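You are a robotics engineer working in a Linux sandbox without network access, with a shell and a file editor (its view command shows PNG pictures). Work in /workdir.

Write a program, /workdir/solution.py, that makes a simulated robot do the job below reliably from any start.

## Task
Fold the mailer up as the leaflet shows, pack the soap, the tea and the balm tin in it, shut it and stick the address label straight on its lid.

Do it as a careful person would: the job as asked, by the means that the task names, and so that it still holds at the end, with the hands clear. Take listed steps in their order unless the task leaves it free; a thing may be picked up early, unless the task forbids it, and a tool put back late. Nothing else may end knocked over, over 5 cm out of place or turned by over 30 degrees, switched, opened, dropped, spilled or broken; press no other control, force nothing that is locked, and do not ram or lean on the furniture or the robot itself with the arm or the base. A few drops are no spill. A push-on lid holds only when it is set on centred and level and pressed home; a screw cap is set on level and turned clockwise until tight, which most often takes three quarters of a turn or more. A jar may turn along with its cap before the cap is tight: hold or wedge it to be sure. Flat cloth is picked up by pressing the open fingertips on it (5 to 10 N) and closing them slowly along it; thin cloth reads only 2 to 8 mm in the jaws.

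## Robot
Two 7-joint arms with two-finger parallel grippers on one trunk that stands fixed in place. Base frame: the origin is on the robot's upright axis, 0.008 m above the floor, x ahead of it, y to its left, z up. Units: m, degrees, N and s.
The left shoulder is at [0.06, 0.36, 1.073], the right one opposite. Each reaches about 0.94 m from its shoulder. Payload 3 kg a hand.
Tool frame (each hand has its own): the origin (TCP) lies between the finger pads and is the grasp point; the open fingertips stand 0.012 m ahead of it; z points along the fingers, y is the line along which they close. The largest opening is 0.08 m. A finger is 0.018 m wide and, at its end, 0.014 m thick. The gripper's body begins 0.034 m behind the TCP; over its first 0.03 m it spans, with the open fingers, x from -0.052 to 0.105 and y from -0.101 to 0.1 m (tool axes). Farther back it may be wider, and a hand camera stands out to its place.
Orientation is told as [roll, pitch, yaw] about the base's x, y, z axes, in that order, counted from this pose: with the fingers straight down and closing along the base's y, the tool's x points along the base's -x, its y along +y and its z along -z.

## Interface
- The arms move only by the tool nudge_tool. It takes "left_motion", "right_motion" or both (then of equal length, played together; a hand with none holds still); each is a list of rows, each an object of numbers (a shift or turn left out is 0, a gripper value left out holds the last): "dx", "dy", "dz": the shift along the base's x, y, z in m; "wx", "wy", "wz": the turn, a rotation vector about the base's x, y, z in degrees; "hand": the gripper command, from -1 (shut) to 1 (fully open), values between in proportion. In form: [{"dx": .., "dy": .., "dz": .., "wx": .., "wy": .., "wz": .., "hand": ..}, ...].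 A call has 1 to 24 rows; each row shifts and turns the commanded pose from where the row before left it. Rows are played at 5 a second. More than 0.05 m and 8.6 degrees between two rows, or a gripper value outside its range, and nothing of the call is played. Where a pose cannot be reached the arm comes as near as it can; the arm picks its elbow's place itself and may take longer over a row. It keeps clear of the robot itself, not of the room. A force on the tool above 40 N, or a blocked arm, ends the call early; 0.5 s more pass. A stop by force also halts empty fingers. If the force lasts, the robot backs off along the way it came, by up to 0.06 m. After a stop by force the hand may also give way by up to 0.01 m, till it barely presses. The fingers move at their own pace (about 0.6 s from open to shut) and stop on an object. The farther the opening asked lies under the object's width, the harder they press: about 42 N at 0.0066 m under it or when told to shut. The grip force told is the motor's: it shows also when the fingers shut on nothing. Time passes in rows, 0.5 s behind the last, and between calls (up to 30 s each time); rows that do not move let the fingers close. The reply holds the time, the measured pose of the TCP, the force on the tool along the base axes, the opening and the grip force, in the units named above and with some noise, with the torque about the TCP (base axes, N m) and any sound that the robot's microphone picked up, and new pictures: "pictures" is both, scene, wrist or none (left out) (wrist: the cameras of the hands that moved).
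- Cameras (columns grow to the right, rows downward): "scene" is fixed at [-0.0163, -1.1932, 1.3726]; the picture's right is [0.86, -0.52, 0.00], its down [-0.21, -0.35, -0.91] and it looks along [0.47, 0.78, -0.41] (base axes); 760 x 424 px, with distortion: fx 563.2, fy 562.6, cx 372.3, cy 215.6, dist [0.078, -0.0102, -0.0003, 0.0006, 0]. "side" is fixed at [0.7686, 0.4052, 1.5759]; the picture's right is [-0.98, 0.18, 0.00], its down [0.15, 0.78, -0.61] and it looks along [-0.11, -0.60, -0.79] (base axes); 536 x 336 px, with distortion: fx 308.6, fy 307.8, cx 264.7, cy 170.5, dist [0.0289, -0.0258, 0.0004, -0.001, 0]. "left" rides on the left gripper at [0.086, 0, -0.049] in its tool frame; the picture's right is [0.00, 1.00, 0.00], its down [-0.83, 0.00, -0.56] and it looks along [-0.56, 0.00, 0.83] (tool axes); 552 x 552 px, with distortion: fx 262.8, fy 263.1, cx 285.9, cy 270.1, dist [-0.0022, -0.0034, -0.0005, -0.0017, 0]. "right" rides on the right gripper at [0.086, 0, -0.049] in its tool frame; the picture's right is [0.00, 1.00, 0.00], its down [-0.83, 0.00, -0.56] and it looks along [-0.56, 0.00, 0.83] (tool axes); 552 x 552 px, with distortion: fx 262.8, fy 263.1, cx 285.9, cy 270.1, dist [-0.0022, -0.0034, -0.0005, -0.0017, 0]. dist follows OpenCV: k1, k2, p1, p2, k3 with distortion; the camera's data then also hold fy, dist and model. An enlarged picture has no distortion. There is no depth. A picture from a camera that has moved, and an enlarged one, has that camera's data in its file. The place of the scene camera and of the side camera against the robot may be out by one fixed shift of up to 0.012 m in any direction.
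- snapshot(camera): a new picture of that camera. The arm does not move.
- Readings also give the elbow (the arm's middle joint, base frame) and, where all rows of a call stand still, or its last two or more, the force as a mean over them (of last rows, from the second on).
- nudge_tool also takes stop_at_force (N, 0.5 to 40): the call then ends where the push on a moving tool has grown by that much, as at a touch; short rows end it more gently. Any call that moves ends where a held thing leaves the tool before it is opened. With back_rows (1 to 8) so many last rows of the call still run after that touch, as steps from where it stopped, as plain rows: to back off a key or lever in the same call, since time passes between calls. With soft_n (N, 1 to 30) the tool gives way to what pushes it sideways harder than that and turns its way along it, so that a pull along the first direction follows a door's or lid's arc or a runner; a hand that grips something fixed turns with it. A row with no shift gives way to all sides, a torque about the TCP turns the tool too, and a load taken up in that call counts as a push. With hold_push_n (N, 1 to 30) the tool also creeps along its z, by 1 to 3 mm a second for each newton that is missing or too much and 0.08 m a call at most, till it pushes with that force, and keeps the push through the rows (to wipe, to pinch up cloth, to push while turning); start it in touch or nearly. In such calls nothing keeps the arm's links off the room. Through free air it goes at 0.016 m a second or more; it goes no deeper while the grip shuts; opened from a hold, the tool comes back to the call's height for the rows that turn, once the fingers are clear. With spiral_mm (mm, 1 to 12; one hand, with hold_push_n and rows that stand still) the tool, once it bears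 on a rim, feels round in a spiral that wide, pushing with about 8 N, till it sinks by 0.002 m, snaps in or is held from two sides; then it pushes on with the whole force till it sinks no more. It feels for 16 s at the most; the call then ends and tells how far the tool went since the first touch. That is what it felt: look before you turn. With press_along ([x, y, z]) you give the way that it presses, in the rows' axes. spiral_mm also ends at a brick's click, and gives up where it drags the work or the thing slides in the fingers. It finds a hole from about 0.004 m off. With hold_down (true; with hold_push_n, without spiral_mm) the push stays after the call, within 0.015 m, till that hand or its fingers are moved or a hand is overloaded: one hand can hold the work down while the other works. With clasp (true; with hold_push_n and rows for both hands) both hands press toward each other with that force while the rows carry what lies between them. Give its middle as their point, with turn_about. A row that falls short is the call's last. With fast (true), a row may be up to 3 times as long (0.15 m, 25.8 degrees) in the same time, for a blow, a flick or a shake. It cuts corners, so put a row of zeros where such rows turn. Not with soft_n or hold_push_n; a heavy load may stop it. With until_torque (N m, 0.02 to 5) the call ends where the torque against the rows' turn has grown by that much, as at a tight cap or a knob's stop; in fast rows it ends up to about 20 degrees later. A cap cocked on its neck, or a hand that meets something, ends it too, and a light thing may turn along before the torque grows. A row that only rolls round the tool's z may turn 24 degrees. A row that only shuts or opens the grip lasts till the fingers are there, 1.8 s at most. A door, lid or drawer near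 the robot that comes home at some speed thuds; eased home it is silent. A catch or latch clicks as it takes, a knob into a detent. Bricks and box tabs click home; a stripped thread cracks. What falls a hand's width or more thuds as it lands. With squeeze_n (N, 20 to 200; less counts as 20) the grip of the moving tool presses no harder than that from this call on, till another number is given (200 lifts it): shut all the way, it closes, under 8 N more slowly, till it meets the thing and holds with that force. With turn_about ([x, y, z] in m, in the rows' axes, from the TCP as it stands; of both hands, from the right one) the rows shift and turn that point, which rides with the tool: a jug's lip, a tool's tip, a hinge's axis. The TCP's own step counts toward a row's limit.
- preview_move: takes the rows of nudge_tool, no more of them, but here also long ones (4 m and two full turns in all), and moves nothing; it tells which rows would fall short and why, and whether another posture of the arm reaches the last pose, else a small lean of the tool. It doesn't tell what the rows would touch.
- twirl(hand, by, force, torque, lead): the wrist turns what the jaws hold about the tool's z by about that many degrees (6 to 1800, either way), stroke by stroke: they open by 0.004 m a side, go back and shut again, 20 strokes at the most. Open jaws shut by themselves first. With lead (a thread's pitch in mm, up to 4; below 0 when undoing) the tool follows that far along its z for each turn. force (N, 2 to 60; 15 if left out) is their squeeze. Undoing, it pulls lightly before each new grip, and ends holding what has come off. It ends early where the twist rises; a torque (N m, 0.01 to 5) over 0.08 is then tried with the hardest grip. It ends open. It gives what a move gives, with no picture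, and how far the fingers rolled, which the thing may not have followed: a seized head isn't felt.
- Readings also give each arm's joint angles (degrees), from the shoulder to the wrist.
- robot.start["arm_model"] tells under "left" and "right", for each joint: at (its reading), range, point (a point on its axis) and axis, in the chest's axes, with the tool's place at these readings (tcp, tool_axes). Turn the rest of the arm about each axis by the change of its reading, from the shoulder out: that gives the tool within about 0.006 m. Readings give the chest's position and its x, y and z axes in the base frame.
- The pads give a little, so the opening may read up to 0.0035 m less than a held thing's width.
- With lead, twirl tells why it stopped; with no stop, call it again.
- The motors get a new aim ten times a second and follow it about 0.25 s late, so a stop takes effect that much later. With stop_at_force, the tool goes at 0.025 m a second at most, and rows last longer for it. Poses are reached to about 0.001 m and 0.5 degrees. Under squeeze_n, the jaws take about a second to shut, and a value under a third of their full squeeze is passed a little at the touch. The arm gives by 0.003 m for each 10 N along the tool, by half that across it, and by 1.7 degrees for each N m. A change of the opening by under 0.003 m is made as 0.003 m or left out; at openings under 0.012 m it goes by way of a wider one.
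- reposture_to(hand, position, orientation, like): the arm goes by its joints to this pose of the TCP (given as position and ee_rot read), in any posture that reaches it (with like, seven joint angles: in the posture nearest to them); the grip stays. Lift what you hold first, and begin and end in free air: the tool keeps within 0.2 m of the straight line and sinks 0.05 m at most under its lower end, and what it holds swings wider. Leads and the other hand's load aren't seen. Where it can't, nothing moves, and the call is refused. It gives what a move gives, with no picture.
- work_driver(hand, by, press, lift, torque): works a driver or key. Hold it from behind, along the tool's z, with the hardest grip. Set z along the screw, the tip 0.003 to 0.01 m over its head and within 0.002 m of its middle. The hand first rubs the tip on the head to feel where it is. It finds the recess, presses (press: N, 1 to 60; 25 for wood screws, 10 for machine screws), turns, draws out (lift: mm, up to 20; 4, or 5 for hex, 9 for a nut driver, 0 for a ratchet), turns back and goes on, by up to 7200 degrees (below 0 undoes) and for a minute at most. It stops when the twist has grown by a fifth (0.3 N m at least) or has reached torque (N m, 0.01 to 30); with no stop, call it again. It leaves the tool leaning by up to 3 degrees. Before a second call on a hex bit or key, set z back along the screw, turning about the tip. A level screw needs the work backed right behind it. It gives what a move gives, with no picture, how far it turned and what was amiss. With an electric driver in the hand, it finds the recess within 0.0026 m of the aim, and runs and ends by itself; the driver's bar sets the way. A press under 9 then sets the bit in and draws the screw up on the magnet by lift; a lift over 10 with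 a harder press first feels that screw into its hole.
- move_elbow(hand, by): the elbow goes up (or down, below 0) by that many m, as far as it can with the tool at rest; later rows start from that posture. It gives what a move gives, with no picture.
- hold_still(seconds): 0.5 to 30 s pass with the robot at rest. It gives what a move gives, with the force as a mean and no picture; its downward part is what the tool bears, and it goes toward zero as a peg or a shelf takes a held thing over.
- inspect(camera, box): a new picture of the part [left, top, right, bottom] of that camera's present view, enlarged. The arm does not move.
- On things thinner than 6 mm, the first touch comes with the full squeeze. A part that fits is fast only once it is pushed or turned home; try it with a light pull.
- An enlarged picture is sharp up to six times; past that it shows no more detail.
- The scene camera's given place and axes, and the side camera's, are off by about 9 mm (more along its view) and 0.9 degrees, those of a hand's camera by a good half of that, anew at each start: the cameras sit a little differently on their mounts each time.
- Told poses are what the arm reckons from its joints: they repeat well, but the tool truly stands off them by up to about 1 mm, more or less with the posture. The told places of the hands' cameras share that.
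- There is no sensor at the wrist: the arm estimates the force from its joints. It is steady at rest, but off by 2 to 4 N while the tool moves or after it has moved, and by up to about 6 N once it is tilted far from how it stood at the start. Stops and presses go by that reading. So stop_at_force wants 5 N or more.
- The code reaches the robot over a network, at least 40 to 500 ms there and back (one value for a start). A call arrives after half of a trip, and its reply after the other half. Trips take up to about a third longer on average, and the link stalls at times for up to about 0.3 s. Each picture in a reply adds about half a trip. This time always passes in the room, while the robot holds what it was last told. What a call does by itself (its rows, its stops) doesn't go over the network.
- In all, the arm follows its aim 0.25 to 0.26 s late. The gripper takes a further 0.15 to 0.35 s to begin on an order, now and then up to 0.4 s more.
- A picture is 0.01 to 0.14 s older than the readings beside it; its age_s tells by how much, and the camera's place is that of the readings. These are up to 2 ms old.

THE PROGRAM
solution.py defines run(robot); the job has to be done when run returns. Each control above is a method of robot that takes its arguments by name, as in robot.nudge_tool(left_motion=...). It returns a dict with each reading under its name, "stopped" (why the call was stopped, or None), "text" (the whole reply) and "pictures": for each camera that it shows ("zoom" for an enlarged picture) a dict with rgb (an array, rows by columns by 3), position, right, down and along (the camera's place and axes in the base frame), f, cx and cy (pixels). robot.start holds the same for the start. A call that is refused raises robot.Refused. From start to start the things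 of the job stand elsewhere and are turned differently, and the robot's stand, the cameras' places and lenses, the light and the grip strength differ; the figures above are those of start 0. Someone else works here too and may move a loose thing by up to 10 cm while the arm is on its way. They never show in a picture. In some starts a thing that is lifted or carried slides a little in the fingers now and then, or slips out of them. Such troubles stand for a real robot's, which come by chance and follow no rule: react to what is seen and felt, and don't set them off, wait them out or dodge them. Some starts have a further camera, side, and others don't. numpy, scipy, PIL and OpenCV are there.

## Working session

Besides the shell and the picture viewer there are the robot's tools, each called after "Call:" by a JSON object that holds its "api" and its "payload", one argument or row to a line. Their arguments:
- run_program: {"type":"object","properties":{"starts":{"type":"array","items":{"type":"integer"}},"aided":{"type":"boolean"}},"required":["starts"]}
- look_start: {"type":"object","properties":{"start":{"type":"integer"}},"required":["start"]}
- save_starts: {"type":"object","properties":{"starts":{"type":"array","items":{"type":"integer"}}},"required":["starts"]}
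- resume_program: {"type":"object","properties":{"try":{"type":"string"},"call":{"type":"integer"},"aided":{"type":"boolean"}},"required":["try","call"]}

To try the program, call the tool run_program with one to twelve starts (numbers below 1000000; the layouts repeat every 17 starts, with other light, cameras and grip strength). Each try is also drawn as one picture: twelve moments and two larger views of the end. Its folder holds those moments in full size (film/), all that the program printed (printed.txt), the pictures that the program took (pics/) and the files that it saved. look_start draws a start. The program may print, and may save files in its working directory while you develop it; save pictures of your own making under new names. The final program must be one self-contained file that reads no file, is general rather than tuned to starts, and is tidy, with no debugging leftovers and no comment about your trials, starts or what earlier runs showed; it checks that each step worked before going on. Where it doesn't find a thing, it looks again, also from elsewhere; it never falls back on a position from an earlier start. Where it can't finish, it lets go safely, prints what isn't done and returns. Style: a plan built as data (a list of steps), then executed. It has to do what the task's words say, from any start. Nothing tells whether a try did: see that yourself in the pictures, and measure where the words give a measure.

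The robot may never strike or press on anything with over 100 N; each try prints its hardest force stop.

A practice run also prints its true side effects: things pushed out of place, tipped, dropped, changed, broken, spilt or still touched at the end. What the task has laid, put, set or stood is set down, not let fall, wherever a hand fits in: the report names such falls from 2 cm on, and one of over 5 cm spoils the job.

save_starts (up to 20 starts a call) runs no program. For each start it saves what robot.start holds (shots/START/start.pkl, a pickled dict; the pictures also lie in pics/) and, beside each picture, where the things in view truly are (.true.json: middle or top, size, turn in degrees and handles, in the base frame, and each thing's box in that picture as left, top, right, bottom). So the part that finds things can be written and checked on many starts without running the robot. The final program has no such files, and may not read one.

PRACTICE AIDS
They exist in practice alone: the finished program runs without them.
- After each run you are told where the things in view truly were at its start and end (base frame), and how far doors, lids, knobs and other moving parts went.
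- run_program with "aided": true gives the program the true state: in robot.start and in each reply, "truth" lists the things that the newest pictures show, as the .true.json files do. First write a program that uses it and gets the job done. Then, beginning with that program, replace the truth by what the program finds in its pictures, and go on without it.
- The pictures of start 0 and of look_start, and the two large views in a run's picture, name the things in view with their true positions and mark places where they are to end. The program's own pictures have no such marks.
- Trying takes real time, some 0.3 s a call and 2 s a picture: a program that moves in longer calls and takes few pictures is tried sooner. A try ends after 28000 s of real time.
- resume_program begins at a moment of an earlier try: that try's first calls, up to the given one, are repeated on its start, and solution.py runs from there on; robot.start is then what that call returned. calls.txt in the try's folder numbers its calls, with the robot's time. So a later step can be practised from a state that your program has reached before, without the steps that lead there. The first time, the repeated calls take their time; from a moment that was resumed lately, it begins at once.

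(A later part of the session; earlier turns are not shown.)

```bash
cd /workdir && cat dev/core.py
```

```text
"""Folds a mailer from its flat blank, packs the soap, the tea and the balm tin, shuts it and labels it.

Rig moves the arms, Bench keeps what the hands' cameras have shown, and PLAN lists the steps with their checks.
Lengths are in millimetres and angles in degrees.
"""
import re
from collections import namedtuple
from contextlib import suppress
from functools import partial, reduce
from itertools import product

import cv2
import numpy as np
from scipy.spatial.transform import Rotation

HANDS = ('left', 'right')
OTHER = {'left': 'right', 'right': 'left'}
SIDE = {'left': -1, 'right': 1}
DOWNWARD = np.diag([-1.0, 1.0, -1.0])
UP = np.array([0.0, 0.0, 1.0])
TIP = 12.3
USUAL_POSTURE = (-45.0, 32.0, 68.0, 130.0, -25.0, 58.0, 55.0)

Pose = namedtuple('Pose', 'p R gap')


class Trouble(Exception):
    """A step did not come off."""


def sin(degrees):
    return np.sin(np.radians(degrees))


def cos(degrees):
    return np.cos(np.radians(degrees))


def wrap(degrees, period=360.0):
    return (degrees + period / 2) % period - period / 2


def heading(vector):
    return float(np.degrees(np.arctan2(vector[1], vector[0])))


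def unit(vector):
    vector = np.asarray(vector, float)
    return vector / np.linalg.norm(vector)


def turn(rotation_vector):
    return Rotation.from_rotvec(rotation_vector, degrees=True).as_matrix()


def spin(degrees):
    return turn(UP * degrees)


def turn_between(start, end):
    return Rotation.from_matrix(end @ start.T).as_rotvec(degrees=True)


def axes_from(z, x):
    z = unit(z)
    x = unit(np.asarray(x, float) - z * np.dot(z, x))
    return np.column_stack([x, np.cross(z, x), z])


def leaning(towards_x=0.0, towards_y=0.0):
    """Where the fingers point when the wrist leans that many degrees towards +x and +y."""
    return unit([-np.tan(np.radians(towards_x)), -np.tan(np.radians(towards_y)), -1.0])


def raised(pose, height):
    return pose._replace(p=pose.p + UP * height)


def drawn_back(pose, distance):
    return pose._replace(p=pose.p - pose.R[:, 2] * distance)


def close(pose, other, distance, angle):
    return np.linalg.norm(pose.p - other.p) < distance and np.linalg.norm(turn_between(pose.R, other.R)) < angle


def between(start, end, part):
    return Pose(start.p + (end.p - start.p) * part, turn(turn_between(start.R, end.R) * part) @ start.R, end.gap)


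class Frame:
    """An origin and three axes in the base frame; the axes may be mirrored."""

    def __init__(self, origin, axes):
        self.origin, self.axes = np.asarray(origin, float), np.asarray(axes, float)

    @property
    def yaw(self):
        return heading(self.axes[:, 0])

    def out(self, points):
        return self.origin + np.asarray(points, float) @ self.axes.T

    def into(self, points):
        return (np.asarray(points, float) - self.origin) @ self.axes

    def sub(self, origin=(0, 0, 0), x=(1, 0, 0), y=(0, 1, 0), z=(0, 0, 1)):
        return Frame(self.out(origin), self.axes @ np.column_stack([x, y, z]))

    def pose(self, point, camera, gap, fingers=(0, 0, -1), at=(0, 0, TIP), side=None):
        """The hand with its point `at` on `point`; `at` counts its y towards `side`."""
        R = axes_from(self.axes @ fingers, self.axes @ camera)
        at = np.array(at, float)
        if side is not None:
            at[1] *= np.sign(R[:, 1] @ (self.axes @ side))
        return Pose(self.out(point) - R @ at, R, gap)


class Arm:
    """The joints of one arm, from the model that the robot tells at the start."""

    def __init__(self, start, hand):
        model, chest = start['arm_model'][hand], np.array(start['chest position']) * 1000
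        self.zero, self.range = np.array(model['at']), np.array(model['range'])
        self.points, self.axes = chest + np.array(model['point']) * 1000, np.array(model['axis'])
        self.tool = Pose(chest + np.array(model['tcp']) * 1000, np.array(model['tool_axes']).T, 0)
        self.outward = 1 if hand == 'left' else -1

    def forward(self, joints):
        """The tool's pose, and a point on the axis and the axis of each joint."""
        R, shift, points, axes = np.eye(3), np.zeros(3), [], []
        for point, axis, swing in zip(self.points, self.axes, turn(self.axes * (joints - self.zero)[:, None])):
            points.append(R @ point + shift)
            axes.append(R @ axis)
            R, shift = R @ swing, shift + R @ (point - swing @ point)
        return Pose(R @ self.tool.p + shift, R @ self.tool.R, 0), np.array(points), np.array(axes)

    def jacobian(self, joints):
        tool, points, axes = self.forward(joints)
        return tool, np.hstack([np.cross(axes, (tool.p - points) / 1000), axes]).T

    def follow(self, joints, pose):
        """The joints after the smallest change that brings the tool to the pose."""
        for _ in range(2):
            tool, J = self.jacobian(joints)
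            miss = np.append(np.degrees((pose.p - tool.p) / 1000), turn_between(tool.R, pose.R))
            joints = joints + J.T @ np.linalg.solve(J @ J.T + 1e-4 * np.eye(6), miss)
        return joints

    def usual(self, pose):
        """The joints for the pose, as reached from the usual posture."""
        joints = np.array(USUAL_POSTURE)
        for part in np.linspace(0.2, 1, 8):
            joints = self.follow(joints, between(self.forward(joints)[0], pose, part))
        return joints

    def elbow(self, joints):
        """How many degrees the elbow is swung outward from its highest place."""
        shoulder, elbow, wrist = self.forward(joints)[1][[0, 3, 4]]
        out = unit(np.cross(UP, wrist - shoulder))
        return heading([(elbow - shoulder) @ unit(np.cross(wrist - shoulder, out)), (elbow - shoulder) @ out * self.outward])

    def swings(self, joints):
        """Each way of swinging the elbow with the tool at rest, as the postures passed."""
        pose, ways = self.forward(joints)[0], [[joints]]
        for sense in (1, -1):
            way = [joints]
            for _ in range(30):
                free = np.linalg.svd(self.jacobian(way[-1])[1])[2][-1]
                free *= sense * np.sign(self.elbow(way[-1] + free) - self.elbow(way[-1]))
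                way = way + [self.follow(way[-1] + 14 * free, pose)]
                if abs(self.elbow(way[-1]) - 35) > 55 or self.room(way[-1]) < min(3, self.room(way[-2])):
                    break
                ways.append(way)
        return ways

    def room(self, joints):
        return np.min([joints - self.range[:, 0], self.range[:, 1] - joints])

    def ease(self, joints, poses):
        """How well, in degrees, the arm keeps off a straight wrist, an upright shoulder and its stops along the poses."""
        ease = 90.0
        for pose in poses:
            joints = self.follow(joints, pose)
            ease = min(ease, joints[5], 1.5 * joints[1], 2 * self.room(joints), 70 - abs(self.elbow(joints) - 35))
        return ease


class Rig:
    """The two arms, moved by poses in millimetres."""

    def __init__(self, robot):
        self.robot, self.reply = robot, robot.start
        self.aim = {hand: self.measured(hand) for hand in HANDS}
        self.arms = {hand: Arm(robot.start, hand) for hand in HANDS}
        self.heard, self.loads = '', {}

    def measured(self, hand):
        R = Rotation.from_euler('xyz', self.reply[hand + '_ee_rot'], degrees=True).as_matrix() @ DOWNWARD
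        return Pose(np.array(self.reply[hand + '_position']) * 1000, R, self.gap(hand))

    def gap(self, hand):
        return self.reply[hand + '_gripper_width'] * 1000

    def force(self, hand):
        return np.array(self.reply[hand + '_wrist_force'])

    def joints(self, hand):
        return np.array(self.reply[hand + '_joint angles'])

    def reposture(self, hand, pose, joints):
        angles = Rotation.from_matrix(pose.R @ DOWNWARD).as_euler('xyz', degrees=True)
        try:
            self.reply = self.robot.reposture_to(hand=hand, position=(pose.p / 1000).tolist(), orientation=angles.tolist(),
                                                 like=joints.tolist())
        except self.robot.Refused:
            return False
        self.aim[hand] = (self.measured(hand) if self.reply['stopped'] else pose)._replace(gap=self.aim[hand].gap)
        return not self.reply['stopped']

    def rest(self):
        """Takes the hands up over the table and gives the arms their usual posture."""
        goals = {hand: Pose(np.array([480.0, -300 * side, 1080]), DOWNWARD, 80) for hand, side in SIDE.items()}
        with suppress(Trouble, self.robot.Refused):
            self.travel_both(goals, 1000)
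        for hand, goal in goals.items():
            self.reposture(hand, goal, self.arms[hand].usual(goal))

    def ready_elbow(self, hand, poses):
        """Swings the elbow beforehand where the poses would cramp the arm."""
        arm, joints = self.arms[hand], self.joints(hand)
        if arm.ease(joints, poses) < 28:
            way = max(arm.swings(joints), key=lambda way: min(arm.ease(way[-1], poses), 38) - 0.4 * len(way))
            for joints in way[:0:-2][::-1]:
                if not self.reposture(hand, self.aim[hand], joints):
                    break

    def stations(self, paths, step, swing):
        """The poses of the hands at the end of each row, both hands in step."""
        stations, last = [], {hand: self.aim[hand] for hand in paths}
        for index in range(max(map(len, paths.values()))):
            goals = {hand: path[min(index, len(path) - 1)] for hand, path in paths.items()}
            count = int(np.ceil(max(max(np.linalg.norm(goal.p - last[hand].p) / step, 1,
                                        np.linalg.norm(turn_between(last[hand].R, goal.R)) / swing)
                                    for hand, goal in goals.items()) - 1e-6))
            stations += [{hand: between(last[hand], goal, (row + 1) / count) for hand, goal in goals.items()}
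                         for row in range(count)]
            last = goals
        return stations

    def row_to(self, hand, pose):
        """One row from the present aim to the pose, rounded as the robot rounds it."""
        aim = self.aim[hand]
        shift, twist = np.round(pose.p - aim.p, 1), np.round(turn_between(aim.R, pose.R), 1)
        self.aim[hand] = Pose(aim.p + shift, turn(twist) @ aim.R, pose.gap)
        values = [*(shift / 1000), *twist, np.clip(pose.gap / 40 - 1, -1, 1)]
        return dict(zip(('dx', 'dy', 'dz', 'wx', 'wy', 'wz', 'hand'), map(float, values)))

    def move(self, paths, step=30.0, swing=8.0, snags=0, free=False, **options):
        """Plays the paths; tells whether an asked-for touch ended them.

        A flap slipping out from between the jaws ends a call but not the move, and so do up to `snags` jolts.
        """
        stations = self.stations({hand: [path] if isinstance(path, Pose) else path for hand, path in paths.items()}, step, swing)
        for _ in range(len(stations) // 24 + 8):
            hands = list(stations[0])
            for hand in hands if free else ():
                self.ready_elbow(hand, [station[hand] for station in stations[:24]])
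            rows = {hand + '_motion': [self.row_to(hand, station[hand]) for station in stations[:24]] for hand in hands}
            self.reply, asked = self.robot.nudge_tool(**rows, **options), dict(self.aim)
            self.heard += self.reply['text']
            reason = self.reply['stopped'] or ''
            jolted, row = reason and 'left the tool' not in reason, re.search(r'row (\d+)', reason)
            astray = HANDS if jolted else [hand for hand in hands if reason or f'{hand} hand out of reach' in self.reply['text']]
            for hand in astray:
                self.aim[hand] = self.measured(hand)._replace(gap=asked[hand].gap)
                if not reason and not close(asked[hand], self.aim[hand], 25, 15):
                    raise Trouble(f'the {hand} arm cannot reach')
            if jolted and 'stop_at_force' in options:
                return True
            snags -= bool(jolted)
            if snags < 0 or reason and not row:
                raise Trouble(reason)
            stations = stations[min(int(row.group(1)), len(stations)) - 1 if row else 24:]
            if not stations:
                return False
            if astray:
                stations = self.stations({hand: [station.get(hand, asked[hand]) for station in stations] for hand in {*hands, *astray}}, step, swing)
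        raise Trouble('a move kept being stopped')

    def grip(self, hand, gap, **options):
        self.move({hand: [self.aim[hand]._replace(gap=gap)] * 2}, **options)

    def bear(self, hand, pose, way, lag, reach=6.0):
        """Pushes along `way` from the pose till the arm gives by `lag` (about 2 N a millimetre).

        Tells how far past the pose it met something, or None where it met nothing within `reach`.
        """
        depth = lag
        for _ in range(12):
            self.move({hand: pose._replace(p=pose.p + way * depth)}, step=4)
            met = (self.measured(hand).p - pose.p) @ way
            if abs(depth - met - lag) < 0.6:
                return met
            if met > reach:
                break
            depth = met + lag
        return None

    def way_over(self, hand, goal, height):
        """Up to the height, across with the wrist turning the way that its range allows, and down."""
        arm, start, parts, ways = self.arms[hand], self.aim[hand], [], []
        for pose in (start, goal):
            axis = np.cross(-UP, pose.R[:, 2])
            tilt = axis / max(np.linalg.norm(axis), 1e-9) * np.degrees(np.arccos(np.clip(-pose.R[2, 2], -1, 1)))
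            parts.append((np.array([*pose.p[:2], max(pose.p[2], height)]), tilt, heading(-(turn(-tilt) @ pose.R)[:, 0])))
        (place0, tilt0, twist0), (place1, tilt1, twist1) = parts
        short = wrap(twist1 - twist0)
        for twist in (short, short - np.copysign(360, short)):
            path = [start._replace(p=place0), *(
                Pose(place0 + (place1 - place0) * part, turn(tilt0 + (tilt1 - tilt0) * part) @ spin(twist0 + twist * part) @ DOWNWARD, goal.gap)
                for part in (1 / 3, 2 / 3, 1)), goal]
            wrist = reduce(arm.follow, [station[hand] for station in self.stations({hand: path}, 60, 20)], self.joints(hand))[6]
            ways.append((abs(wrist - arm.range[6].mean()), path))
            if ways[-1][0] < 160:
                break
        return min(ways, key=lambda way: way[0])[1]

    def travel(self, hand, goal, height, ahead=()):
        self.move({hand: self.way_over(hand, goal, height)}, free=True)
        self.ready_elbow(hand, [station[hand] for station in self.stations({hand: [goal, *ahead]}, 40, 12)])

    def travel_both(self, goals, height):
        self.move({hand: self.way_over(hand, goal, height) for hand, goal in goals.items()}, step=40, free=True)
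        self.aim.update({hand: self.measured(hand)._replace(gap=aim.gap) for hand, aim in self.aim.items() if not close(aim, self.measured(hand), 3, 2)})
```

```bash
cd /workdir && sed -n 205,245p runs/112_start3410/log.txt | cut -c1-420; cat tools/sec.sh
```

```text
 310 roll_side/work_tabs  |0,1 -0 t0||-0,-2,16 g10.6 
 311 roll_side/grip  |0,1 -0 t0||-1,-2,16 g39.8 
 312 lock_second_side/roll_side  |0,1 -0 t0||0,-1,16 g39.8 
 313 stand_aside/travel  |0,1 -0 t0||-1,-1,16 
 315 leave_wall/grip  |1,0 1 t3|| g39.8 
 319 LOOK 0.73 off 1,-1 1 t0 Lid=-16
== 16 pack the soap (call 319)
 323 SETTLE soap True 0.63 [384. 273.] [-1.3 -1.6]
 327 pick_up/grip  |1,-1 1 t0|| g49.5 
 329 pack/travel  |1,-1 1 t0|| >>stopped in row 1 (left hand): the held thing left the tool; the commanded pose is now the measured one
!! Could not pack the soap: the soap is not in the hand.
 331 let_go/grip  |1,-1 1 t0|| g25.0 
 333 let_go/grip  |1,-1 1 t0|| g79.7 
 340 LOOK 0.78 off 1,-2 1 t0 Lid=-15
!! After trying to pack the soap, the soap does not show in the box.
 347 SETTLE soap True 0.60 [378. 277.] [-1.2 -0.8]
 348 pick_up/travel  |1,-2 1 t0|| >>left hand out of reach, approached as far as the arm can: row 3 (row 3: the arm would meet the robot's body; s
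!! Could not pack the soap: the left arm cannot reach.
 349 let_go/grip  |1,-2 1 t0|| g79.9 
 351 let_go/grip  |1,-2 1 t0|| g79.7 
 358 LOOK 0.77 off 1,-1 1 t0 Lid=-16
!! After trying to pack the soap, the soap does not show in the box.
 365 SETTLE soap True 0.69 [378. 277.] [-1.  -0.5]
 371 pick_up/grip  |1,-1 1 t0|| g49.5 
 381 set_down/grip  |-2,-2 -0 t0|| g54.5 
 385 LOOK 0.75 off 0,-1 0 t0 Lid=-16
== 17 pack the tea (call 385)
 387 SETTLE tea True 0.99 [688. 244.] [-2.7 -1.3]
 390 pick_up/grip  |0,-1 0 t0|| g40.9 
 395 set_down/grip  |3,-1 0 t0|| g45.9 
 399 LOOK 0.72 off 1,-1 0 t0 Lid=-16
== 18 pack the balm tin (call 399)
 401 SETTLE balm tin True 0.94 [ 394. -473.] [-0.7 -1.2]
 404 pick_up/grip  |1,-1 0 t0|| g46.1 
 409 set_down/grip  |1,-1 0 t0|| g51.8 
 413 LOOK 0.78 off 1,-1 0 t0 Lid=-15
== 19 fold the left wing (call 413)
 418 pinch_board/grip  |0,-2 0 t0|| g9.5 
 419 fold_wing/take_side  |0,-2 0 t0||-0,-1,9 
 420 bend_flap/travel  |0,-2 0 t0||-0,-1,9 
 421 ready_elbow/reposture  |0,-2 0 t0||-0,-1,9 
#!/bin/bash
# sec.sh RUN from to : log lines by call number, only those that say something
awk -v a=$2 -v b=$3 '{if($1+0>0)n=$1+0} n>=a&&n<=b' /workdir/runs/$1/log.txt | grep "=\|>>\|!!\|SETTLE\|LABEL\|${4:-@@@}" | sed 's/(the readings.*//; s/the force on the tool/F/; s/; the commanded.*//; s/passed its limit//; s/, approached as far as the arm can: row [0-9]*//' | cut -c1-150
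```

```bash
cd /workdir && cat dev/bench.py
```

```text
Good = namedtuple('Good', 'tint solids width place lean squeeze')
GOODS = {'soap': Good('yellow', [slab(23.4, 49, 2, 21) + (end, 0, 0) for end in (-25.8, 25.8)], 50, -49, 8, 30),
         'tea': Good('blue', [slab(75, 42, 0, 22)], 42, 53, -8, 20),
         'balm tin': Good('red', [drum(24, 13, 21)], 48, 4, 0, 30)}
LABEL_HEIGHT = 75
BOX_YAW = -95

# The room that each stage of the work takes round the mailer, as discs (u, v, radius): high up, and close to the table.
FLAT_ROOM = [(0, -150, 125), (-100, -150, 110), (160, 0, 85), (0, 150, 150), (0, 300, 125)]
FLAT_FLOOR = [(0, -160, 55), (-100, -160, 50), (0, 290, 60), (0, 385, 45), (0, 52, 225)]
BOX_ROOM = [(side * u, v, radius) for side in (-1, 1) for u, v, radius in ((275, -15, 100), (150, -30, 120), (60, 90, 100), (190, 90, 75))]
BOX_FLOOR = [(side * u, v, radius) for side in (-1, 1) for u, v, radius in ((165, 60, 60), (165, -60, 60), (240, -15, 45), (300, -15, 45))]
TURNING_ROOM = [(0, 0, 250)]
EDGE_ROOM = [(-40, -170, 110), (160, 0, 85), (0, 150, 150)]
HAND_ROOM = [(0, 75, 38), (0, -75, 38), (-90, 0, 30), (40, 0, 25)]


def eye_pose(place, target, slant, roll=0.0):
    """The open hand with its camera on the place, turned towards the target and `slant` degrees off straight down."""
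    place = np.array([np.clip(place[0], 320, 640), *place[1:]])
    R = spin(heading(target - place)) @ turn((0, 34 - slant, 0)) @ DOWNWARD @ turn(np.array([sin(34), 0, -cos(34)]) * roll)
    return Pose(place - R @ (86, 0, -49), R, 80)


def apart(points, point):
    return np.linalg.norm(np.asarray(points)[..., :2] - np.asarray(point)[..., :2], axis=-1)


def lack(have, need):
    return np.maximum(need - have, 0)


def cheapest(cells, cost):
    return cells[np.unravel_index(cost.argmin(), cost.shape)]


class Bench:
    """What is known of the table and the things on it, and the looks that tell it."""

    def __init__(self, rig):
        self.rig, self.mounts = rig, {hand: np.zeros(6) for hand in HANDS}
        self.mailer = Thing('green', mailer_faces, 3, z=740.0, **dict.fromkeys(['base', *PANELS], 0.0))
        self.things = {name: Thing(good.tint, lambda *_, good=good: good.solids, 20, 180 if good.lean else 1) for name, good in GOODS.items()}
        self.things['label'] = Thing('white', lambda *_: [slab(85, 60, LABEL_HEIGHT, LABEL_HEIGHT)[::2]], LABEL_HEIGHT, 180)
        self.loose, self.views = {'base'}, []
        self.table = self.cells = self.inland = self.clearance = self.turning_spot = self.edge_spot = self.flat_spot = self.box_spot = None

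    @property
    def height(self):
        return self.mailer.state['z']

    @property
    def lid_angle(self):
        """How far the lid leans forward from upright."""
        return self.mailer.state['back wall'] + self.mailer.state['lid'] - 90

    def view(self, hand):
        return View(self.rig.robot.snapshot(camera=hand)['pictures'][hand], self.mounts[hand])

    def watch(self, target, back=100, aside=290, above=310, slant=40, roll=0):
        """Takes both hands clear, to either side of the target, and looks at it."""
        target = np.array([*target[:2], self.height])
        self.rig.travel_both({hand: eye_pose(target + (-back, -side * aside, above), target, slant, side * roll)
                              for hand, side in SIDE.items()}, self.height + 130)
        return [self.view(hand) for hand in HANDS]

    def overview(self):
        places = {hand: np.array([320, -30 - 350 * side, 1170]) for hand, side in SIDE.items()}
        self.rig.travel_both({hand: eye_pose(place, place + (400, 80 * SIDE[hand], 0), 34) for hand, place in places.items()}, self.height + 260)
        return [self.view(hand) for hand in HANDS]

    def close_views(self):
        middle = self.mailer.frame.out((0, 50, 0))
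        return self.watch(middle, 170, 200, 380, 26, -45) + self.watch(middle, 30, 310, 320, 44)

    def find_table(self, views):
        """The table's frame lies on its front edge, with x pointing inland."""
        self.cells = map_cells(self.height)
        wood = np.sign(sum(np.maximum(view.from_above('wood', self.height), view.from_above('green', self.height)) for view in views))
        ahead, best = (self.cells[..., 0] < 720) & (np.abs(self.cells[..., 1] + 120) < 450), (-np.inf,)
        for yaw in np.arange(-20, 20.1, 0.5):
            beyond = np.histogram((self.cells @ spin(yaw))[ahead, 0], range(0, 900, 2), weights=wood[ahead])[0][::-1].cumsum()[::-1]
            best = max(best, (beyond.max(), 2.0 * beyond.argmax() / cos(yaw), yaw))
        edge = Thing('wood', lambda *_: [slab(100, 800, -25, 0) + (50, -120, 0)], 0, x=best[1], z=self.height, yaw=best[2])
        edge.fit(views, {'x': 10, 'yaw': 2})
        self.table = edge.frame
        depth, across, _ = np.moveaxis(self.table.into(self.cells), -1, 0)
        band = (depth > 20) & (depth < 250)
        sums = np.histogram(across[band], range(-1000, 801, 4), weights=wood[band] - 0.1)[0].cumsum()
        right_end, left_end = -1000 + 4 * sums[:200].argmin(), 4 * sums[250:].argmax()
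        self.inland = np.min([depth, across - right_end, left_end - across, 560 - depth], axis=0)

    def find_obstacles(self, views):
        """Whatever shows as bare wood in no view, and is none of the job's things, stands in the way."""
        bare = np.max([view.from_above('wood', self.height) for view in views], axis=0) > 0.2
        known = [solid for thing in (self.mailer, *map(self.things.get, GOODS)) for solid in thing.corners(views[0])]
        known = cv2.dilate(painted(MAP_SHAPE, [(solid[:, :2] - MAP_CORNER)[:, ::-1] / MAP_CELL for solid in known]), disc(4))
        feeder = self.things['label'].frame.out(slab(150, 135, 0, 0) + (32, 0, 0))
        blocked = cv2.morphologyEx(np.uint8(~bare & (known == 0) & (self.inland > 10)), cv2.MORPH_OPEN, disc(4))
        blocked |= painted(MAP_SHAPE, [(feeder[:, :2] - MAP_CORNER)[:, ::-1] / MAP_CELL])
        self.clearance = MAP_CELL * (cv2.distanceTransform(1 - blocked, cv2.DIST_L2, 5) - cv2.distanceTransform(blocked, cv2.DIST_L2, 5))

    def crowding(self, places, yaw, room):
        """By how many millimetres, in all, the discs of the room would run into obstacles."""
        total = 0
        for u, v, radius in room:
            index = np.int32(np.clip(((places + spin(yaw) @ (u, v, 0))[..., :2] - MAP_CORNER) / MAP_CELL + 0.5, 0, np.subtract(MAP_SHAPE, 1)))
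            total = total + lack(self.clearance[index[..., 0], index[..., 1]], radius)
        return total

    def choose_spots(self):
        """Where the blank is turned, where it lies across the table's edge, where its walls go up and where the box is finished."""
        cells, yaw, depth = self.cells, self.table.yaw, self.table.into(self.cells)[..., 0]
        cost = 6 * self.crowding(cells, BOX_YAW, BOX_ROOM) + 9 * lack(self.inland, 85) + apart(cells, (560, 0))
        self.box_spot = Frame(cheapest(cells, cost), spin(BOX_YAW))
        cost = 6 * self.crowding(cells, yaw, TURNING_ROOM) + 2 * lack(depth, 190) + 9 * lack(self.inland, 110) + apart(cells, self.box_spot.origin)
        self.turning_spot = Frame(cheapest(cells, cost), spin(yaw))
        cost = 6 * self.crowding(cells, yaw, FLAT_ROOM) + 9 * lack(depth, 78) + apart(cells, (490, -70))
        self.flat_spot = Frame(cheapest(cells, cost), spin(yaw))
        cost = 6 * self.crowding(cells, yaw, EDGE_ROOM) + 50 * lack(2, np.abs(depth - 78)) + np.abs(cells[..., 1] + 75)
        self.edge_spot = Frame(cheapest(cells, cost), spin(yaw))

    def intrusion(self, places):
        """By how many millimetres a good on these places would lie in the way of the folding."""
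        way = np.linspace(self.mailer.frame.out((0, 50, 0)), self.turning_spot.origin, 6)
        discs = [(middle, 238) for middle in way] + [(middle, 222) for middle in np.linspace(way[-1], self.edge_spot.out((0, 50, 0)), 4)]
        discs += [(spot.out((u, v, 0)), radius) for spot, floor in ((self.flat_spot, FLAT_FLOOR), (self.box_spot, BOX_FLOOR)) for u, v, radius in floor]
        return np.max([lack(np.abs(self.box_spot.into(places)[..., 0]), 255), *(lack(apart(places, middle), radius + 45) for middle, radius in discs)], axis=0)

    def jostling(self, name, places):
        return sum(lack(apart(places, self.things[other].frame.origin), 110) for other in GOODS if other != name)

    def parking_place(self, name, hand):
        cells, reach = self.cells, apart(self.cells, self.rig.arms[hand].points[0])
        faults = self.intrusion(cells) + self.jostling(name, cells) + 2 * lack(self.inland, 55) + lack(reach, 330) + lack(720, reach)
        faults += self.crowding(cells, self.table.yaw, [(0, 0, 65), (0, 85, 35), (0, -85, 35), (-90, 0, 35)])
        return cheapest(cells, 20 * faults + apart(cells, self.things[name].frame.origin))

    def settle(self, name, views, radius):
        """Looks for a thing in the views, within the radius of where it was; tells whether it is there."""
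        thing = self.things[name]
        before = dict(thing.state)
        thing.search(views, (self.inland > 0) & (apart(self.cells, thing.frame.origin) < radius))
        found = thing.fit(views, {'x': 10, 'y': 10, 'yaw': 8}) > 0.45
        thing.state = {**thing.state, 'yaw': wrap(thing.state['yaw'], 180)} if found else before
        return found

    def find(self, name, views):
        """Finds a thing in the views, or else from other places."""
        for attempt in range(3):
            if self.settle(name, views, np.inf):
                return
            views = self.overview() + self.watch((600, (1 - attempt) * 200 - 100), 200, 240, 400, 34)
        raise Trouble(f'the {name} is nowhere to be seen')

    def read_folds(self, folds, guesses):
        """Fits the mailer to the last views from each guess on and keeps the best; tells the share of the outline that was found."""
        mailer, place, readings, shares = self.mailer, {'x': 15, 'y': 15, 'yaw': 6}, [], []
        for guess in guesses:
            mailer.state.update(guess)
            mailer.fit(self.views, place, reaches=(10, 6))
            for name, (lowest, usual) in folds.items():
                mailer.choose(self.views, [{name: guess[name] + change} for change in sorted(range(-102, 103, 6), key=abs)
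                                           if not change or min(0, lowest) <= guess[name] + change <= usual + 18])
            shares.append(mailer.fit(self.views, {**place, **dict.fromkeys(sorted(self.loose), 4)}))
            readings.append(dict(mailer.state))
        return shares[mailer.choose(self.views, readings)]

    def look(self, folds=None):
        """Takes the hands clear and finds the mailer again. Each of the folds must stand at its lowest angle or more."""
        folds, mailer = folds or {}, self.mailer
        expected = {**mailer.state, **{name: usual for name, (_, usual) in folds.items()}}
        guesses = [expected, dict(mailer.state)] if folds else [expected]
        self.loose |= set(folds)
        for attempt in range(4):
            middle = mailer.frame.out((0, 50 * cos(expected['back wall']), 0))
            try:
                if attempt < 2:
                    self.views = self.watch(middle) if expected['lid'] < 80 else self.watch(middle, 100, 300, 220, 52)
                else:
                    self.views = self.overview() + self.watch(middle, 60, 280, 380, 36)
            except Trouble:
                self.rig.rest()
                continue
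            share = self.read_folds(folds, guesses)
            if share < 0.55:
                mailer.state.update(guesses[attempt % len(guesses)])
                mailer.search(self.views, (self.inland > 0) & (apart(self.cells, mailer.frame.origin) < 200 * (1 + attempt)), 60 * (1 + attempt))
                share = self.read_folds(folds, [{**guess, **{key: mailer.state[key] for key in ('x', 'y', 'yaw')}} for guess in guesses])
            if share >= 0.55:
                amiss = [name for name, (lowest, _) in folds.items() if mailer.state[name] < lowest]
                if amiss:
                    raise Trouble(', '.join(f'the {name} stands at {mailer.state[name]:.0f} degrees' for name in amiss))
                return mailer.frame
        mailer.state.update(guesses[-1])
        raise Trouble('the mailer is not to be made out')

    def fix(self, angles):
        """Takes these folds as staying at these angles."""
        self.mailer.state.update(angles)
        self.loose -= set(angles)
```

```bash
cd /workdir && grep -n "out of reach" runs/112_start3410/log.txt | cut -c1-900; sed -n 338,352p runs/112_start3410/joints.txt | cut -c1-260; sed -n 358,372p runs/112_start3410/joints.txt | cut -c1-260
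```

```text
221: 348 pick_up/travel  |1,-2 1 t0|| >>left hand out of reach, approached as far as the arm can: row 3 (row 3: the arm would meet the robot's body; s
396 nudge  -13   43   55  112  -41   44   58| -84   48  109  140  -47   63  -17 pack/set_down
397 nudge  -86   47  110  141  -46   62  -18| -84   48  109  140  -47   63  -17 watch/travel_both
400 nudge  -86   47  110  140  -46   62  -18|-127   45   96  159  -66   50   11 hover/travel
402 nudge  -86   47  110  140  -46   62  -18|-109   42   72  156  -80   40   20 pick_up/travel
403 nudge  -86   47  110  140  -46   62  -18|-103   45   64  154  -87   40   24 pack/pick_up
404 nudge  -86   47  110  140  -46   62  -18|-103   45   64  154  -87   40   24 pick_up/grip
405 nudge  -86   47  110  140  -46   62  -18|-109   42   72  156  -80   40   20 pack/pick_up
406 nudge  -86   47  110  140  -46   62  -18| -68   37   75  140  -57   44   55 pack/travel
407 nudge  -86   47  110  140  -46   62  -18| -17   53   57  110  -58   52   75 set_down/travel
408 nudge  -86   47  110  140  -46   62  -18| -15   56   54  109  -62   50   76 pack/set_down
409 nudge  -86   47  110  140  -46   62  -18| -15   56   54  109  -62   51   76 set_down/grip
410 nudge  -86   47  110  140  -46   62  -18| -22   48   65  111  -53   58   73 pack/set_down
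411 nudge  -86   47  109  140  -46   62  -17| -80   58  108  139  -55   71  -11 watch/travel_both
414 repos  -86   47  109  140  -46   62  -17| -74   74  108  138  -66   83   -5 ready_elbow/reposture
415 nudge  -86   47  109  140  -46   62  -17| -46   62   77  139 -114   66  107 take_side/travel
421 repos  -51   81   80  102  -42   64  -53| -44   71   72  135 -121   69  104 ready_elbow/reposture
422 nudge  -48   82   76  104  -44   60  -52| -44   71   72  135 -121   69  104 fold_wing/bend_flap
423 nudge  -48   83   77  104  -44   60  -51| -44   71   72  135 -121   69  104 pinch_board/grip
424 nudge  -45   54   64  123  -61   24   13| -44   71   72  135 -121   69  105 fold_wing/bend_flap
425 nudge  -45   54   63  123  -62   24   14| -44   71   72  135 -121   69  105 bend_flap/grip
426 nudge  -54   51   71  128  -56   27   10| -44   71   72  135 -121   69  105 fold_wing/bend_flap
427 nudge  -58   64   74  111   14   51   93| -44   71   72  135 -121   69  105 sweep_flap/travel
428 nudge  -53   72   65  108   11   48   86| -44   71   72  135 -121   68  105 sweep_flap/travel
429 nudge  -49   73   66  113   11   39   86| -44   71   72  135 -121   69  105 fold_wing/sweep_flap
430 nudge  -45   74   66  110   12   38   86| -44   71   72  135 -121   69  105 fold_wing
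431 nudge  -45   74   66  110   12   38   86| -44   71   72  135 -121   69  104 pinch_board/grip
432 nudge  -61   66   71  118   13   47   88| -44   71   72  135 -121   68  104 fold_wing
433 nudge  -61   66   71  118   13   47   88| -44   71   72  135 -120   68  104 fold_wing/leave_side
434 nudge  -61   66   71  118   13   47   88| -44   71   72  135 -120   68  104 leave_side/grip
435 nudge  -61   66   71  118   13   48   88| -74   70   86  141  -80   72   69 fold_wing/leave_side
```

```bash
cd /workdir && awk '$1>=319 && $1<=385' runs/112_start3410/joints.txt | cut -c1-200; sed -n '345,352p' runs/112_start3410/calls.txt | cut -c1-700; cat dev/dbg.py | head -60 | cut -c1-260
```

```text
320 repos  -75   71  108  138  -64   82   -6| -80   59  107  139  -56   71  -12 ready_elbow/reposture
321 nudge  -94   62   95  162  -76   65   68| -80   59  107  139  -56   71  -12 hover/travel
322 repos  -94   69   94  161  -79   71   70| -80   59  107  139  -56   71  -12 ready_elbow/reposture
324 repos  -93   75   93  161  -82   77   70| -80   59  107  139  -56   71  -12 ready_elbow/reposture
325 nudge  -88   75   78  159  -96   71   73| -80   59  107  139  -56   71  -12 pick_up/travel
326 nudge  -86   75   72  157 -101   69   74| -80   59  107  139  -56   71  -12 pack/pick_up
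327 nudge  -86   75   72  157 -101   69   74| -80   59  107  139  -56   71  -12 pick_up/grip
328 nudge  -88   74   78  159  -96   71   73| -80   59  107  139  -56   71  -12 pack/pick_up
329 nudge  -89   74   79  160  -95   71   73| -80   59  107  139  -56   71  -12 pack/travel
330 nudge  -71   76   85  130  -82   77   54| -80   59  107  139  -56   71  -12 pack/travel
331 nudge  -71   76   85  130  -82   77   54| -80   59  107  139  -56   71  -12 let_go/grip
332 nudge  -72   73   92  130  -76   81   53| -80   59  107  139  -56   71  -12 let_go
333 nudge  -72   73   92  130  -76   81   53| -80   59  107  139  -56   71  -12 let_go/grip
334 nudge  -72   73   92  130  -76   81   53| -82   59  115  135  -50   78  -13 let_go
335 nudge  -86   72  118  135  -58   96   55|-101   48  121  137  -41   77   42 rest/travel_both
336 repos -108   41  124  138  -35   72   36|-101   48  121  137  -41   77   42 rest/reposture
337 repos -108   41  124  138  -35   72   37|-108   41  124  138  -35   72   37 rest/reposture
338 nudge  -84   48  109  140  -47   64  -17| -84   48  109  140  -47   63  -17 watch/travel_both
341 nudge -108   41  125  138  -35   72   37|-108   41  124  138  -35   72   36 rest/travel_both
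342 repos -108   41  125  138  -35   72   37|-108   41  124  138  -35   72   36 rest/reposture
343 repos -108   41  125  138  -35   72   37|-108   41  124  138  -35   72   36 rest/reposture
344 repos  -96   55  118  136  -47   82   46|-108   41  124  138  -35   72   36 ready_elbow/reposture
345 repos  -87   70  117  135  -57   94   54|-108   41  124  138  -35   72   36 ready_elbow/reposture
346 nudge  -94   73   94  161  -81   75   70|-108   41  124  138  -35   72   36 hover/travel
348 nudge  -94   73   92  161  -82   75   67|-108   41  124  138  -35   72   36 pick_up/travel
349 nudge  -94   73   92  161  -82   75   67|-108   41  124  138  -35   72   36 let_go/grip
350 nudge  -96   76  104  160  -72   82   66|-108   41  124  138  -35   72   36 let_go
351 nudge  -96   76  104  160  -72   82   66|-108   41  124  138  -35   72   36 let_go/grip
352 nudge  -96   76  104  160  -72   82   66|-108   43  129  131  -32   81   36 let_go
353 nudge  -86   72  117  135  -58   95   55|-108   41  124  138  -35   72   37 rest/travel_both
354 repos -108   41  125  138  -35   72   37|-108   41  124  138  -35   72   37 rest/reposture
355 repos -108   41  125  138  -35   72   37|-108   41  124  138  -35   72   37 rest/reposture
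356 nudge  -84   48  109  140  -47   64  -17| -84   48  109  140  -47   64  -17 watch/travel_both
359 nudge -108   41  125  138  -35   72   37|-108   41  125  138  -35   72   37 rest/travel_both
360 repos -108   41  125  138  -35   72   37|-108   41  125  138  -35   72   37 rest/reposture
361 repos -108   41  125  138  -35   72   37|-108   41  125  138  -35   72   37 rest/reposture
362 repos  -96   55  119  136  -47   82   46|-108   41  125  138  -35   72   37 ready_elbow/reposture
363 repos  -87   70  117  135  -56   94   54|-108   41  125  138  -35   72   37 ready_elbow/reposture
364 nudge -103   38  103  165  -61   43   47|-108   41  125  138  -35   72   37 hover/travel
366 nudge  -55   14   56  164  -53   14   43|-108   41  125  138  -35   72   37 pick_up/travel
367 repos  -59   15   59  164  -57   16   46|-108   41  125  138  -35   72   37 ready_elbow/reposture
368 repos  -73   27   70  162  -72   26   56|-108   41  125  138  -35   72   37 ready_elbow/reposture
369 repos  -82   44   75  160  -83   42   60|-108   41  125  138  -35   72   37 ready_elbow/reposture
370 nudge  -74   46   66  158  -90   41   65|-108   41  125  138  -35   72   37 pack/pick_up
371 nudge  -74   46   66  158  -90   41   64|-108   41  125  138  -35   72   37 pick_up/grip
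372 nudge  -81   42   75  160  -83   41   60|-108   41  125  138  -35   72   37 pack/pick_up
373 repos  -83   49   76  160  -86   47   61|-108   41  125  138  -35   72   37 ready_elbow/reposture
374 repos  -88   68   78  160  -93   65   61|-108   41  125  138  -35   72   37 ready_elbow/reposture
375 nudge  -13   14   22  137  -11   30   14|-108   41  125  138  -35   72   37 pack/travel
376 repos  -22   15   30  137  -15   30   17|-108   41  125  138  -35   72   37 ready_elbow/reposture
377 repos  -38   19   45  137  -25   32   24|-108   41  125  138  -35   72   37 ready_elbow/reposture
378 repos  -51   26   59  135  -39   37   33|-108   41  125  138  -35   72   37 ready_elbow/reposture
379 nudge   -9   43   45  113  -50   50   62|-108   41  125  138  -35   72   37 set_down/travel
380 nudge   -8   47   43  112  -53   48   64|-108   41  124  138  -35   72   37 pack/set_down
381 nudge   -8   47   43  111  -53   49   64|-108   41  124  138  -35   72   37 set_down/grip
382 nudge  -12   37   51  112  -44   56   59|-108   41  124  138  -35   72   37 pack/set_down
383 nudge  -88   43  110  141  -42   60  -20| -84   48  109  140  -47   63  -17 watch/travel_both
345 736.3 s reposture_to
346 739.4 s nudge_tool
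347 739.7 s snapshot
348 742.1 s nudge_tool
349 743.7 s nudge_tool
350 746.1 s nudge_tool
351 747.4 s nudge_tool
352 749.9 s nudge_tool


# ---------------------------------------------------------------- development helpers
np.set_printoptions(precision=1, suppress=True, linewidth=200)
import time,traceback,pickle,base64,zlib,builtins; T0=time.time()
SH={'right inner wall':'RI','right wall top':'RT','right outer wall':'RO','left inner wall':'LI','left wall top':'LT','left outer wall':'LO','right front ear':'RFe','left front ear':'LFe','right back ear':'RBe','left back ear':'LBe','front wall':'F','back wall
def log(*a):
    with open('log.txt','a') as fh: builtins.print(*a,file=fh)
def print(*a): t=' '.join(map(str,a)); log('!!',t); t[:3] in('Not','The') and builtins.print(t[:40])
class Spy:
    def __init__(s,robot,saved):
        s.r=robot; s.start={**saved.get('start',{}),**robot.start}; s.Refused=robot.Refused; s.T=saved.get('T',{}); s.n=saved.get('n',0); s.seen={}; s.note(robot.start); s.bench=None; s.pics=[]
    def note(s,r):
        new={t['name']:t for t in r.get('truth') or []}; s.T.update(new)
        for wall in('front','back'):
            for sd in('left','right'):
                e=new.get(f'mailer {sd} {wall} ear'); k=f'mailer {wall} wall'
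                if e and k not in new and 'mailer' in s.T and 'axis' in e:
                    a=np.array(e['axis']); a=a*np.sign(a[2]+1e-9); y=s.T['mailer']['yaw']
                    if a[2]>.3: s.T[k]={'moves':1,'now':np.degrees(np.arctan2(a[2],(a@(-sin(y),cos(y),0))*(1 if wall=='back' else -1)))}
    def folds(s): return {SH[k[7:]]:round(x['now']) for k,x in s.T.items() if 'moves' in x and k[7:] in SH}
    def off(s):
        if 'mailer' not in s.T: return ''
        M=s.bench.mailer.frame; m=s.T['mailer']; q=M.into(np.array(m['centre'])*1000); return f"{q[0]:.0f},{q[1]:.0f} {wrap(m['yaw']-M.yaw):.0f} t{m['tilt']}"
    def __getattr__(s,name):
        def f(**k):
            if s.n>2500 or time.time()-T0>3000: raise SystemExit('watchdog')
            r=getattr(s.r,name)(**k); s.n+=1; s.note(r)
            if name=='snapshot': s.pics=s.pics[-1:]+list(r['pictures'].values()); return r
            tag='/'.join([x.name for x in traceback.extract_stack()[4:-1] if x.name not in('move','run','<module>','carry_out','_carry','_look','<listcomp>')][-2:])
            with open('joints.txt','a') as fh: builtins.print(s.n,name[:5],'|'.join(' '.join(f'{a:4.0f}' for a in r[h+'_joint angles']) for h in HANDS),tag,file=fh)
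            now={k:v for k,v in s.folds().items() if abs(v-s.seen.get(k,0))>2}; s.seen.update(now)
            F='|'.join(','.join(f'{x:.0f}' for x in np.array(r[h+'_wrist_force'])@s.bench.mailer.frame.axes) if np.linalg.norm(r[h+'_wrist_force'])>5 else '' for h in HANDS)
            ex=' | '.join(l for l in r['text'].split('\n') if name=='nudge_tool' and not l.startswith(('left_','right_','time_s','chest')) and 'joints allow' not in l and 'stops so far' not in l)[:110]
            if now or ex or len(F)>1 or 'grip' in tag: log(f' {s.n} {tag}',' '.join(f'{k}={v}' for k,v in sorted(now.items())),'|'+s.off()+'|'+F,*([f"g{r[h+'_gripper_width']*1000:.1f}" for h in HANDS if h+'_motion' in k] if 'grip' in tag or 'roll' in tag else 
            return r
        return f
def dump(views,things,name):
    ims=[]
    for p,v in zip(SPY.pics[-len(views):],views[-2:]):
        im=np.ascontiguousarray(p['rgb'][...,::-1])
        for t in things:
            for x in t.corners(v): cv2.polylines(im,[cv2.convexHull(np.int32(v.project(x).clip(-5000,5000)*8))],True,(255,0,255),1,cv2.LINE_AA,3)
        ims.append(im[100:440,50:510])
    cv2.imwrite(f'{name}_{SPY.n:03d}.jpg',np.hstack(ims))
_fit=Thing.fit
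def _f(self,views,*a,**k): self.share=_fit(self,views,*a,**k); self.views=views; return self.share
Thing.fit=_f
_l=Bench.look
def _look(self,*a,**k):
    try: return _l(self,*a,**k)
    finally:
        m=self.mailer; T=SPY.folds()
        if hasattr(m,'views'): log(f' {SPY.n} LOOK {m.share:.2f} off {SPY.off()}',' '.join(f"{SH[n]}={m.state[n]:.0f}"+(f"({T[SH[n]]})" if abs(T.get(SH[n],m.state[n])-m.state[n])>2.5 else '') for n in sorted(self.loose))); dump(m.views,[m],'look')
Bench.look=_look
_s=Bench.settle
def _settle(self,name,views,*a,**k):
    r=_s(self,name,views,*a,**k); t=self.things[name]; x=SPY.T.get(name.replace('label','address label'))
    if a==(120,) and (not r or x and np.linalg.norm(np.array(x['centre'][:2])*1000-t.frame.origin[:2])<8): return r
    log(f' {SPY.n} SETTLE {name} {r} {t.share:.2f}',t.frame.origin[:2].round(),*([np.array(x['centre'][:2])*1000-t.frame.origin[:2]] if x else [])); dump(views,[t],'settle'); return r
```

```bash
cd /workdir && cat dev/fake.py | cut -c1-240; ls runs | tail -45 | tr '\n' ' '; grep -h "SETTLE" runs/109*/log.txt | head -3
```

```text
# offline stand-in robot (kinematics only): FakeRobot() for Rig; .report() lists ease / clearances per step
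import sys,pickle,functools,traceback,itertools
exec(''.join(open(f'/workdir/dev/{n}.py').read() for n in('off','steps','geo')))
from scipy.spatial import cKDTree
_cloud=functools.lru_cache(None)(hand_cloud)
def hand_cloud(gap): return _cloud(round(gap/4)*4)
@functools.lru_cache(None)
def _tree(g):
    C=np.vstack(list(_cloud(g).values())); return cKDTree(C),C[::5]
def hands_apart(a,b):
    t,_=_tree(round(a.gap/8)*8); _,C=_tree(round(b.gap/8)*8)
    return min(99,t.query((b.p+C@b.R.T-a.p)@a.R,distance_upper_bound=60)[0].min())
class FakeRobot:
    Refused=ValueError
    def __init__(s,n=15):
        s.start=pickle.load(open(f'/workdir/shots/{n%17}/start.pkl','rb')); s.step=0; s.arm={h:Arm(s.start,h) for h in HANDS}
        s.q={h:s.arm[h].zero.copy() for h in HANDS}; s.pose={h:s.arm[h].tool._replace(gap=80) for h in HANDS}; s.log=[]; s.n=0; s.el=0
        s.start.update(s.reply())
    def reply(s):
        r={'text':'click click','stopped':None}; s.n+=1
        for h in HANDS:
            p=s.pose[h]; r.update({h+'_position':list(p.p/1000),h+'_ee_rot':list(Rotation.from_matrix(p.R@DOWNWARD).as_euler('xyz',degrees=True)),h+'_gripper_width':max(p.gap,2.9)/1000,h+'_joint angles':list(s.q[h]),h+'_finger_force':0,h+'_
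        return r
    def tag(s): return '/'.join([x.name for x in traceback.extract_stack()[1:-2] if x.name not in('move','run','<module>','travel','grip','bear','ready_elbow','travel_both','_drag','play','_look')][-1:])
    def nudge_tool(s,**k):
        hs=[h for h in HANDS if h+'_motion' in k]; tag=f'{s.step} '+s.tag()+':'+''.join(h[0] for h in hs)
        for i in range(len(k[hs[0]+'_motion'])):
            for h in hs:
                r=k[h+'_motion'][i]; p=s.pose[h]; d=np.array([r['dx'],r['dy'],r['dz']]); w=[r['wx'],r['wy'],r['wz']]
                assert np.linalg.norm(d)<=.05 and np.linalg.norm(w)<=8.6
                s.pose[h]=Pose(p.p+d*1000,turn(w)@p.R,(r['hand']+1)*40); s.q[h]=s.arm[h].follow(s.q[h],s.pose[h])
            s.log.append((tag,dict(s.pose),dict(s.q),s.el))
        return s.reply()
    def reposture_to(s,hand,position,orientation,like): s.q[hand]=np.array(like); s.el+=1; s.pose[hand]=Pose(np.array(position)*1000,Rotation.from_euler('xyz',orientation,degrees=True).as_matrix()@DOWNWARD,s.pose[hand].gap); return s.reply(
    def chain(s,h,q):
        t,P,X=s.arm[h].forward(q); K=[P[0],P[3],P[4],t.p-t.R[:,2]*207,t.p-t.R[:,2]*110]
        return np.vstack([np.linspace(a,b,8) for a,b in zip(K,K[1:])])
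    def report(s,every=False):
        for tag,g in itertools.groupby(s.log,lambda x:x[0]):
            g=list(g); q6=lim=hh=aa=999; sw=[]; miss=q4=0
            for _,p,q,_ in g[::2]+g[-1:]:
                for h in HANDS:
                    if h[0] in tag.split(':')[1]:
                        a=s.arm[h]; q6=min(q6,q[h][5]); q4=max(q4,q[h][3]); m=np.min([q[h]-a.range[:,0],a.range[:,1]-q[h]],0); sw.append(a.elbow(q[h])); miss=max(miss,np.linalg.norm(a.forward(q[h])[0].p-p[h].p))
                        if m.min()<lim: lim,j=m.min(),m.argmin()+1
                if np.linalg.norm(p['left'].p-p['right'].p)<330: hh=min(hh,hands_apart(p['left'],p['right']))
                aa=min(aa,np.linalg.norm(s.chain('left',q['left'])[:,None]-s.chain('right',q['right']),axis=2).min())
            if every or q6<10 or lim<8 or q4>163 or hh<10 or aa<125 or miss>2: print(f'  {tag:24s} q6 {q6:.0f} q4 {q4:.0f} lim{j} {lim:.0f} el {min(sw):.0f}..{max(sw):.0f}'+f' hands {hh:.0f}'*int(hh<15)+f' arms {aa:.0f}'*int(aa<140)+f' miss
        s.log=[]
def _look(b,folds=None):
    b.mailer.state.update({n:u for n,(_,u) in (folds or {}).items()}); m=b.mailer.frame.out((0,50*cos(b.mailer.state['back wall']),0))
    b.watch(m) if b.mailer.state['lid']<80 else b.watch(m,100,300,220,52); return b.mailer.frame
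Bench.look=_look; Bench.view=lambda b,h:None; Bench.settle=lambda *a:True
Thing.fit=lambda *a,**k:1
_d=drag
def _drag(rig,b,m,shift,sweep):
    _d(rig,b,m,shift,sweep); y=wrap(b.mailer.state['yaw']+.8*sweep); p=m+shift-spin(y)@b.mailer.frame.into(m); b.mailer.state.update(x=p[0],y=p[1],yaw=y)
drag=_drag
def press_on(rig,hand,pose,force): rig.move({hand:pose})
def pinch_board(rig,hand,*a): rig.grip(hand,0)
def check_held(*a): pass
def play(run,first=1,last=99,edit=None,every=False,quiet=False):
    r=FakeRobot(int(run.split('start')[1])); rig=Rig(r); b=load_bench(run,1); b.rig=rig; b.choose_spots()
    if edit: edit(b)
    rig.rest()
    for i,st in enumerate(PLAN[:last]):
        r.step=i
        if i<first:
            b.mailer.state.update({n:u for n,(_,u) in (st.folds or {}).items()})
            for k,sp in((4,b.edge_spot),(6,b.flat_spot),(9,b.box_spot)):
                if i==k: b.mailer.state.update(x=sp.origin[0],y=sp.origin[1],yaw=sp.yaw)
            if i==first-1: b.look(); r.log=[]
            continue
        st.action(rig,b,*st.arguments)
        if st.folds is not None: b.look(st.folds)
    if not quiet: print(run,'edge',round(b.table.origin[0]),round(b.table.yaw),'flat',b.flat_spot.origin[:2],'box',b.box_spot.origin[:2],'swings',r.el); r.report(every)
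    return r,b
if __name__=='__main__' and len(sys.argv)>2:
    for run in sys.argv[3:]: play(run,int(sys.argv[1]),int(sys.argv[2]))
093_start17 093_start20 093_start23 093_start25 094_start25 095_start25 096_start25 097_start20 098_start20 099_start20 100_start17 101_start20 102_start20 103_start20 104_start20 105_start20 106_start20 106_start25 106_start26 106_start27 107_start20 108_start20 108_start28 108_start29 108_start30 109_start28 109_start31 109_start32 109_start33 110_start1700 110_start1701 110_start1702 110_start1703 110_start1704 110_start1705 110_start1706 110_start1707 111_start1700 111_start1702 112_start3401 112_start3402 112_start3403 112_start3404 112_start3406 112_start3410  20 SETTLE soap True 0.70 [803. 236.] [0.5 1.4]
 20 SETTLE tea True 0.89 [599. 367.] [-1.8  0.3]
 20 SETTLE balm tin True 0.89 [ 554. -454.] [-1.3 -0.8]
```

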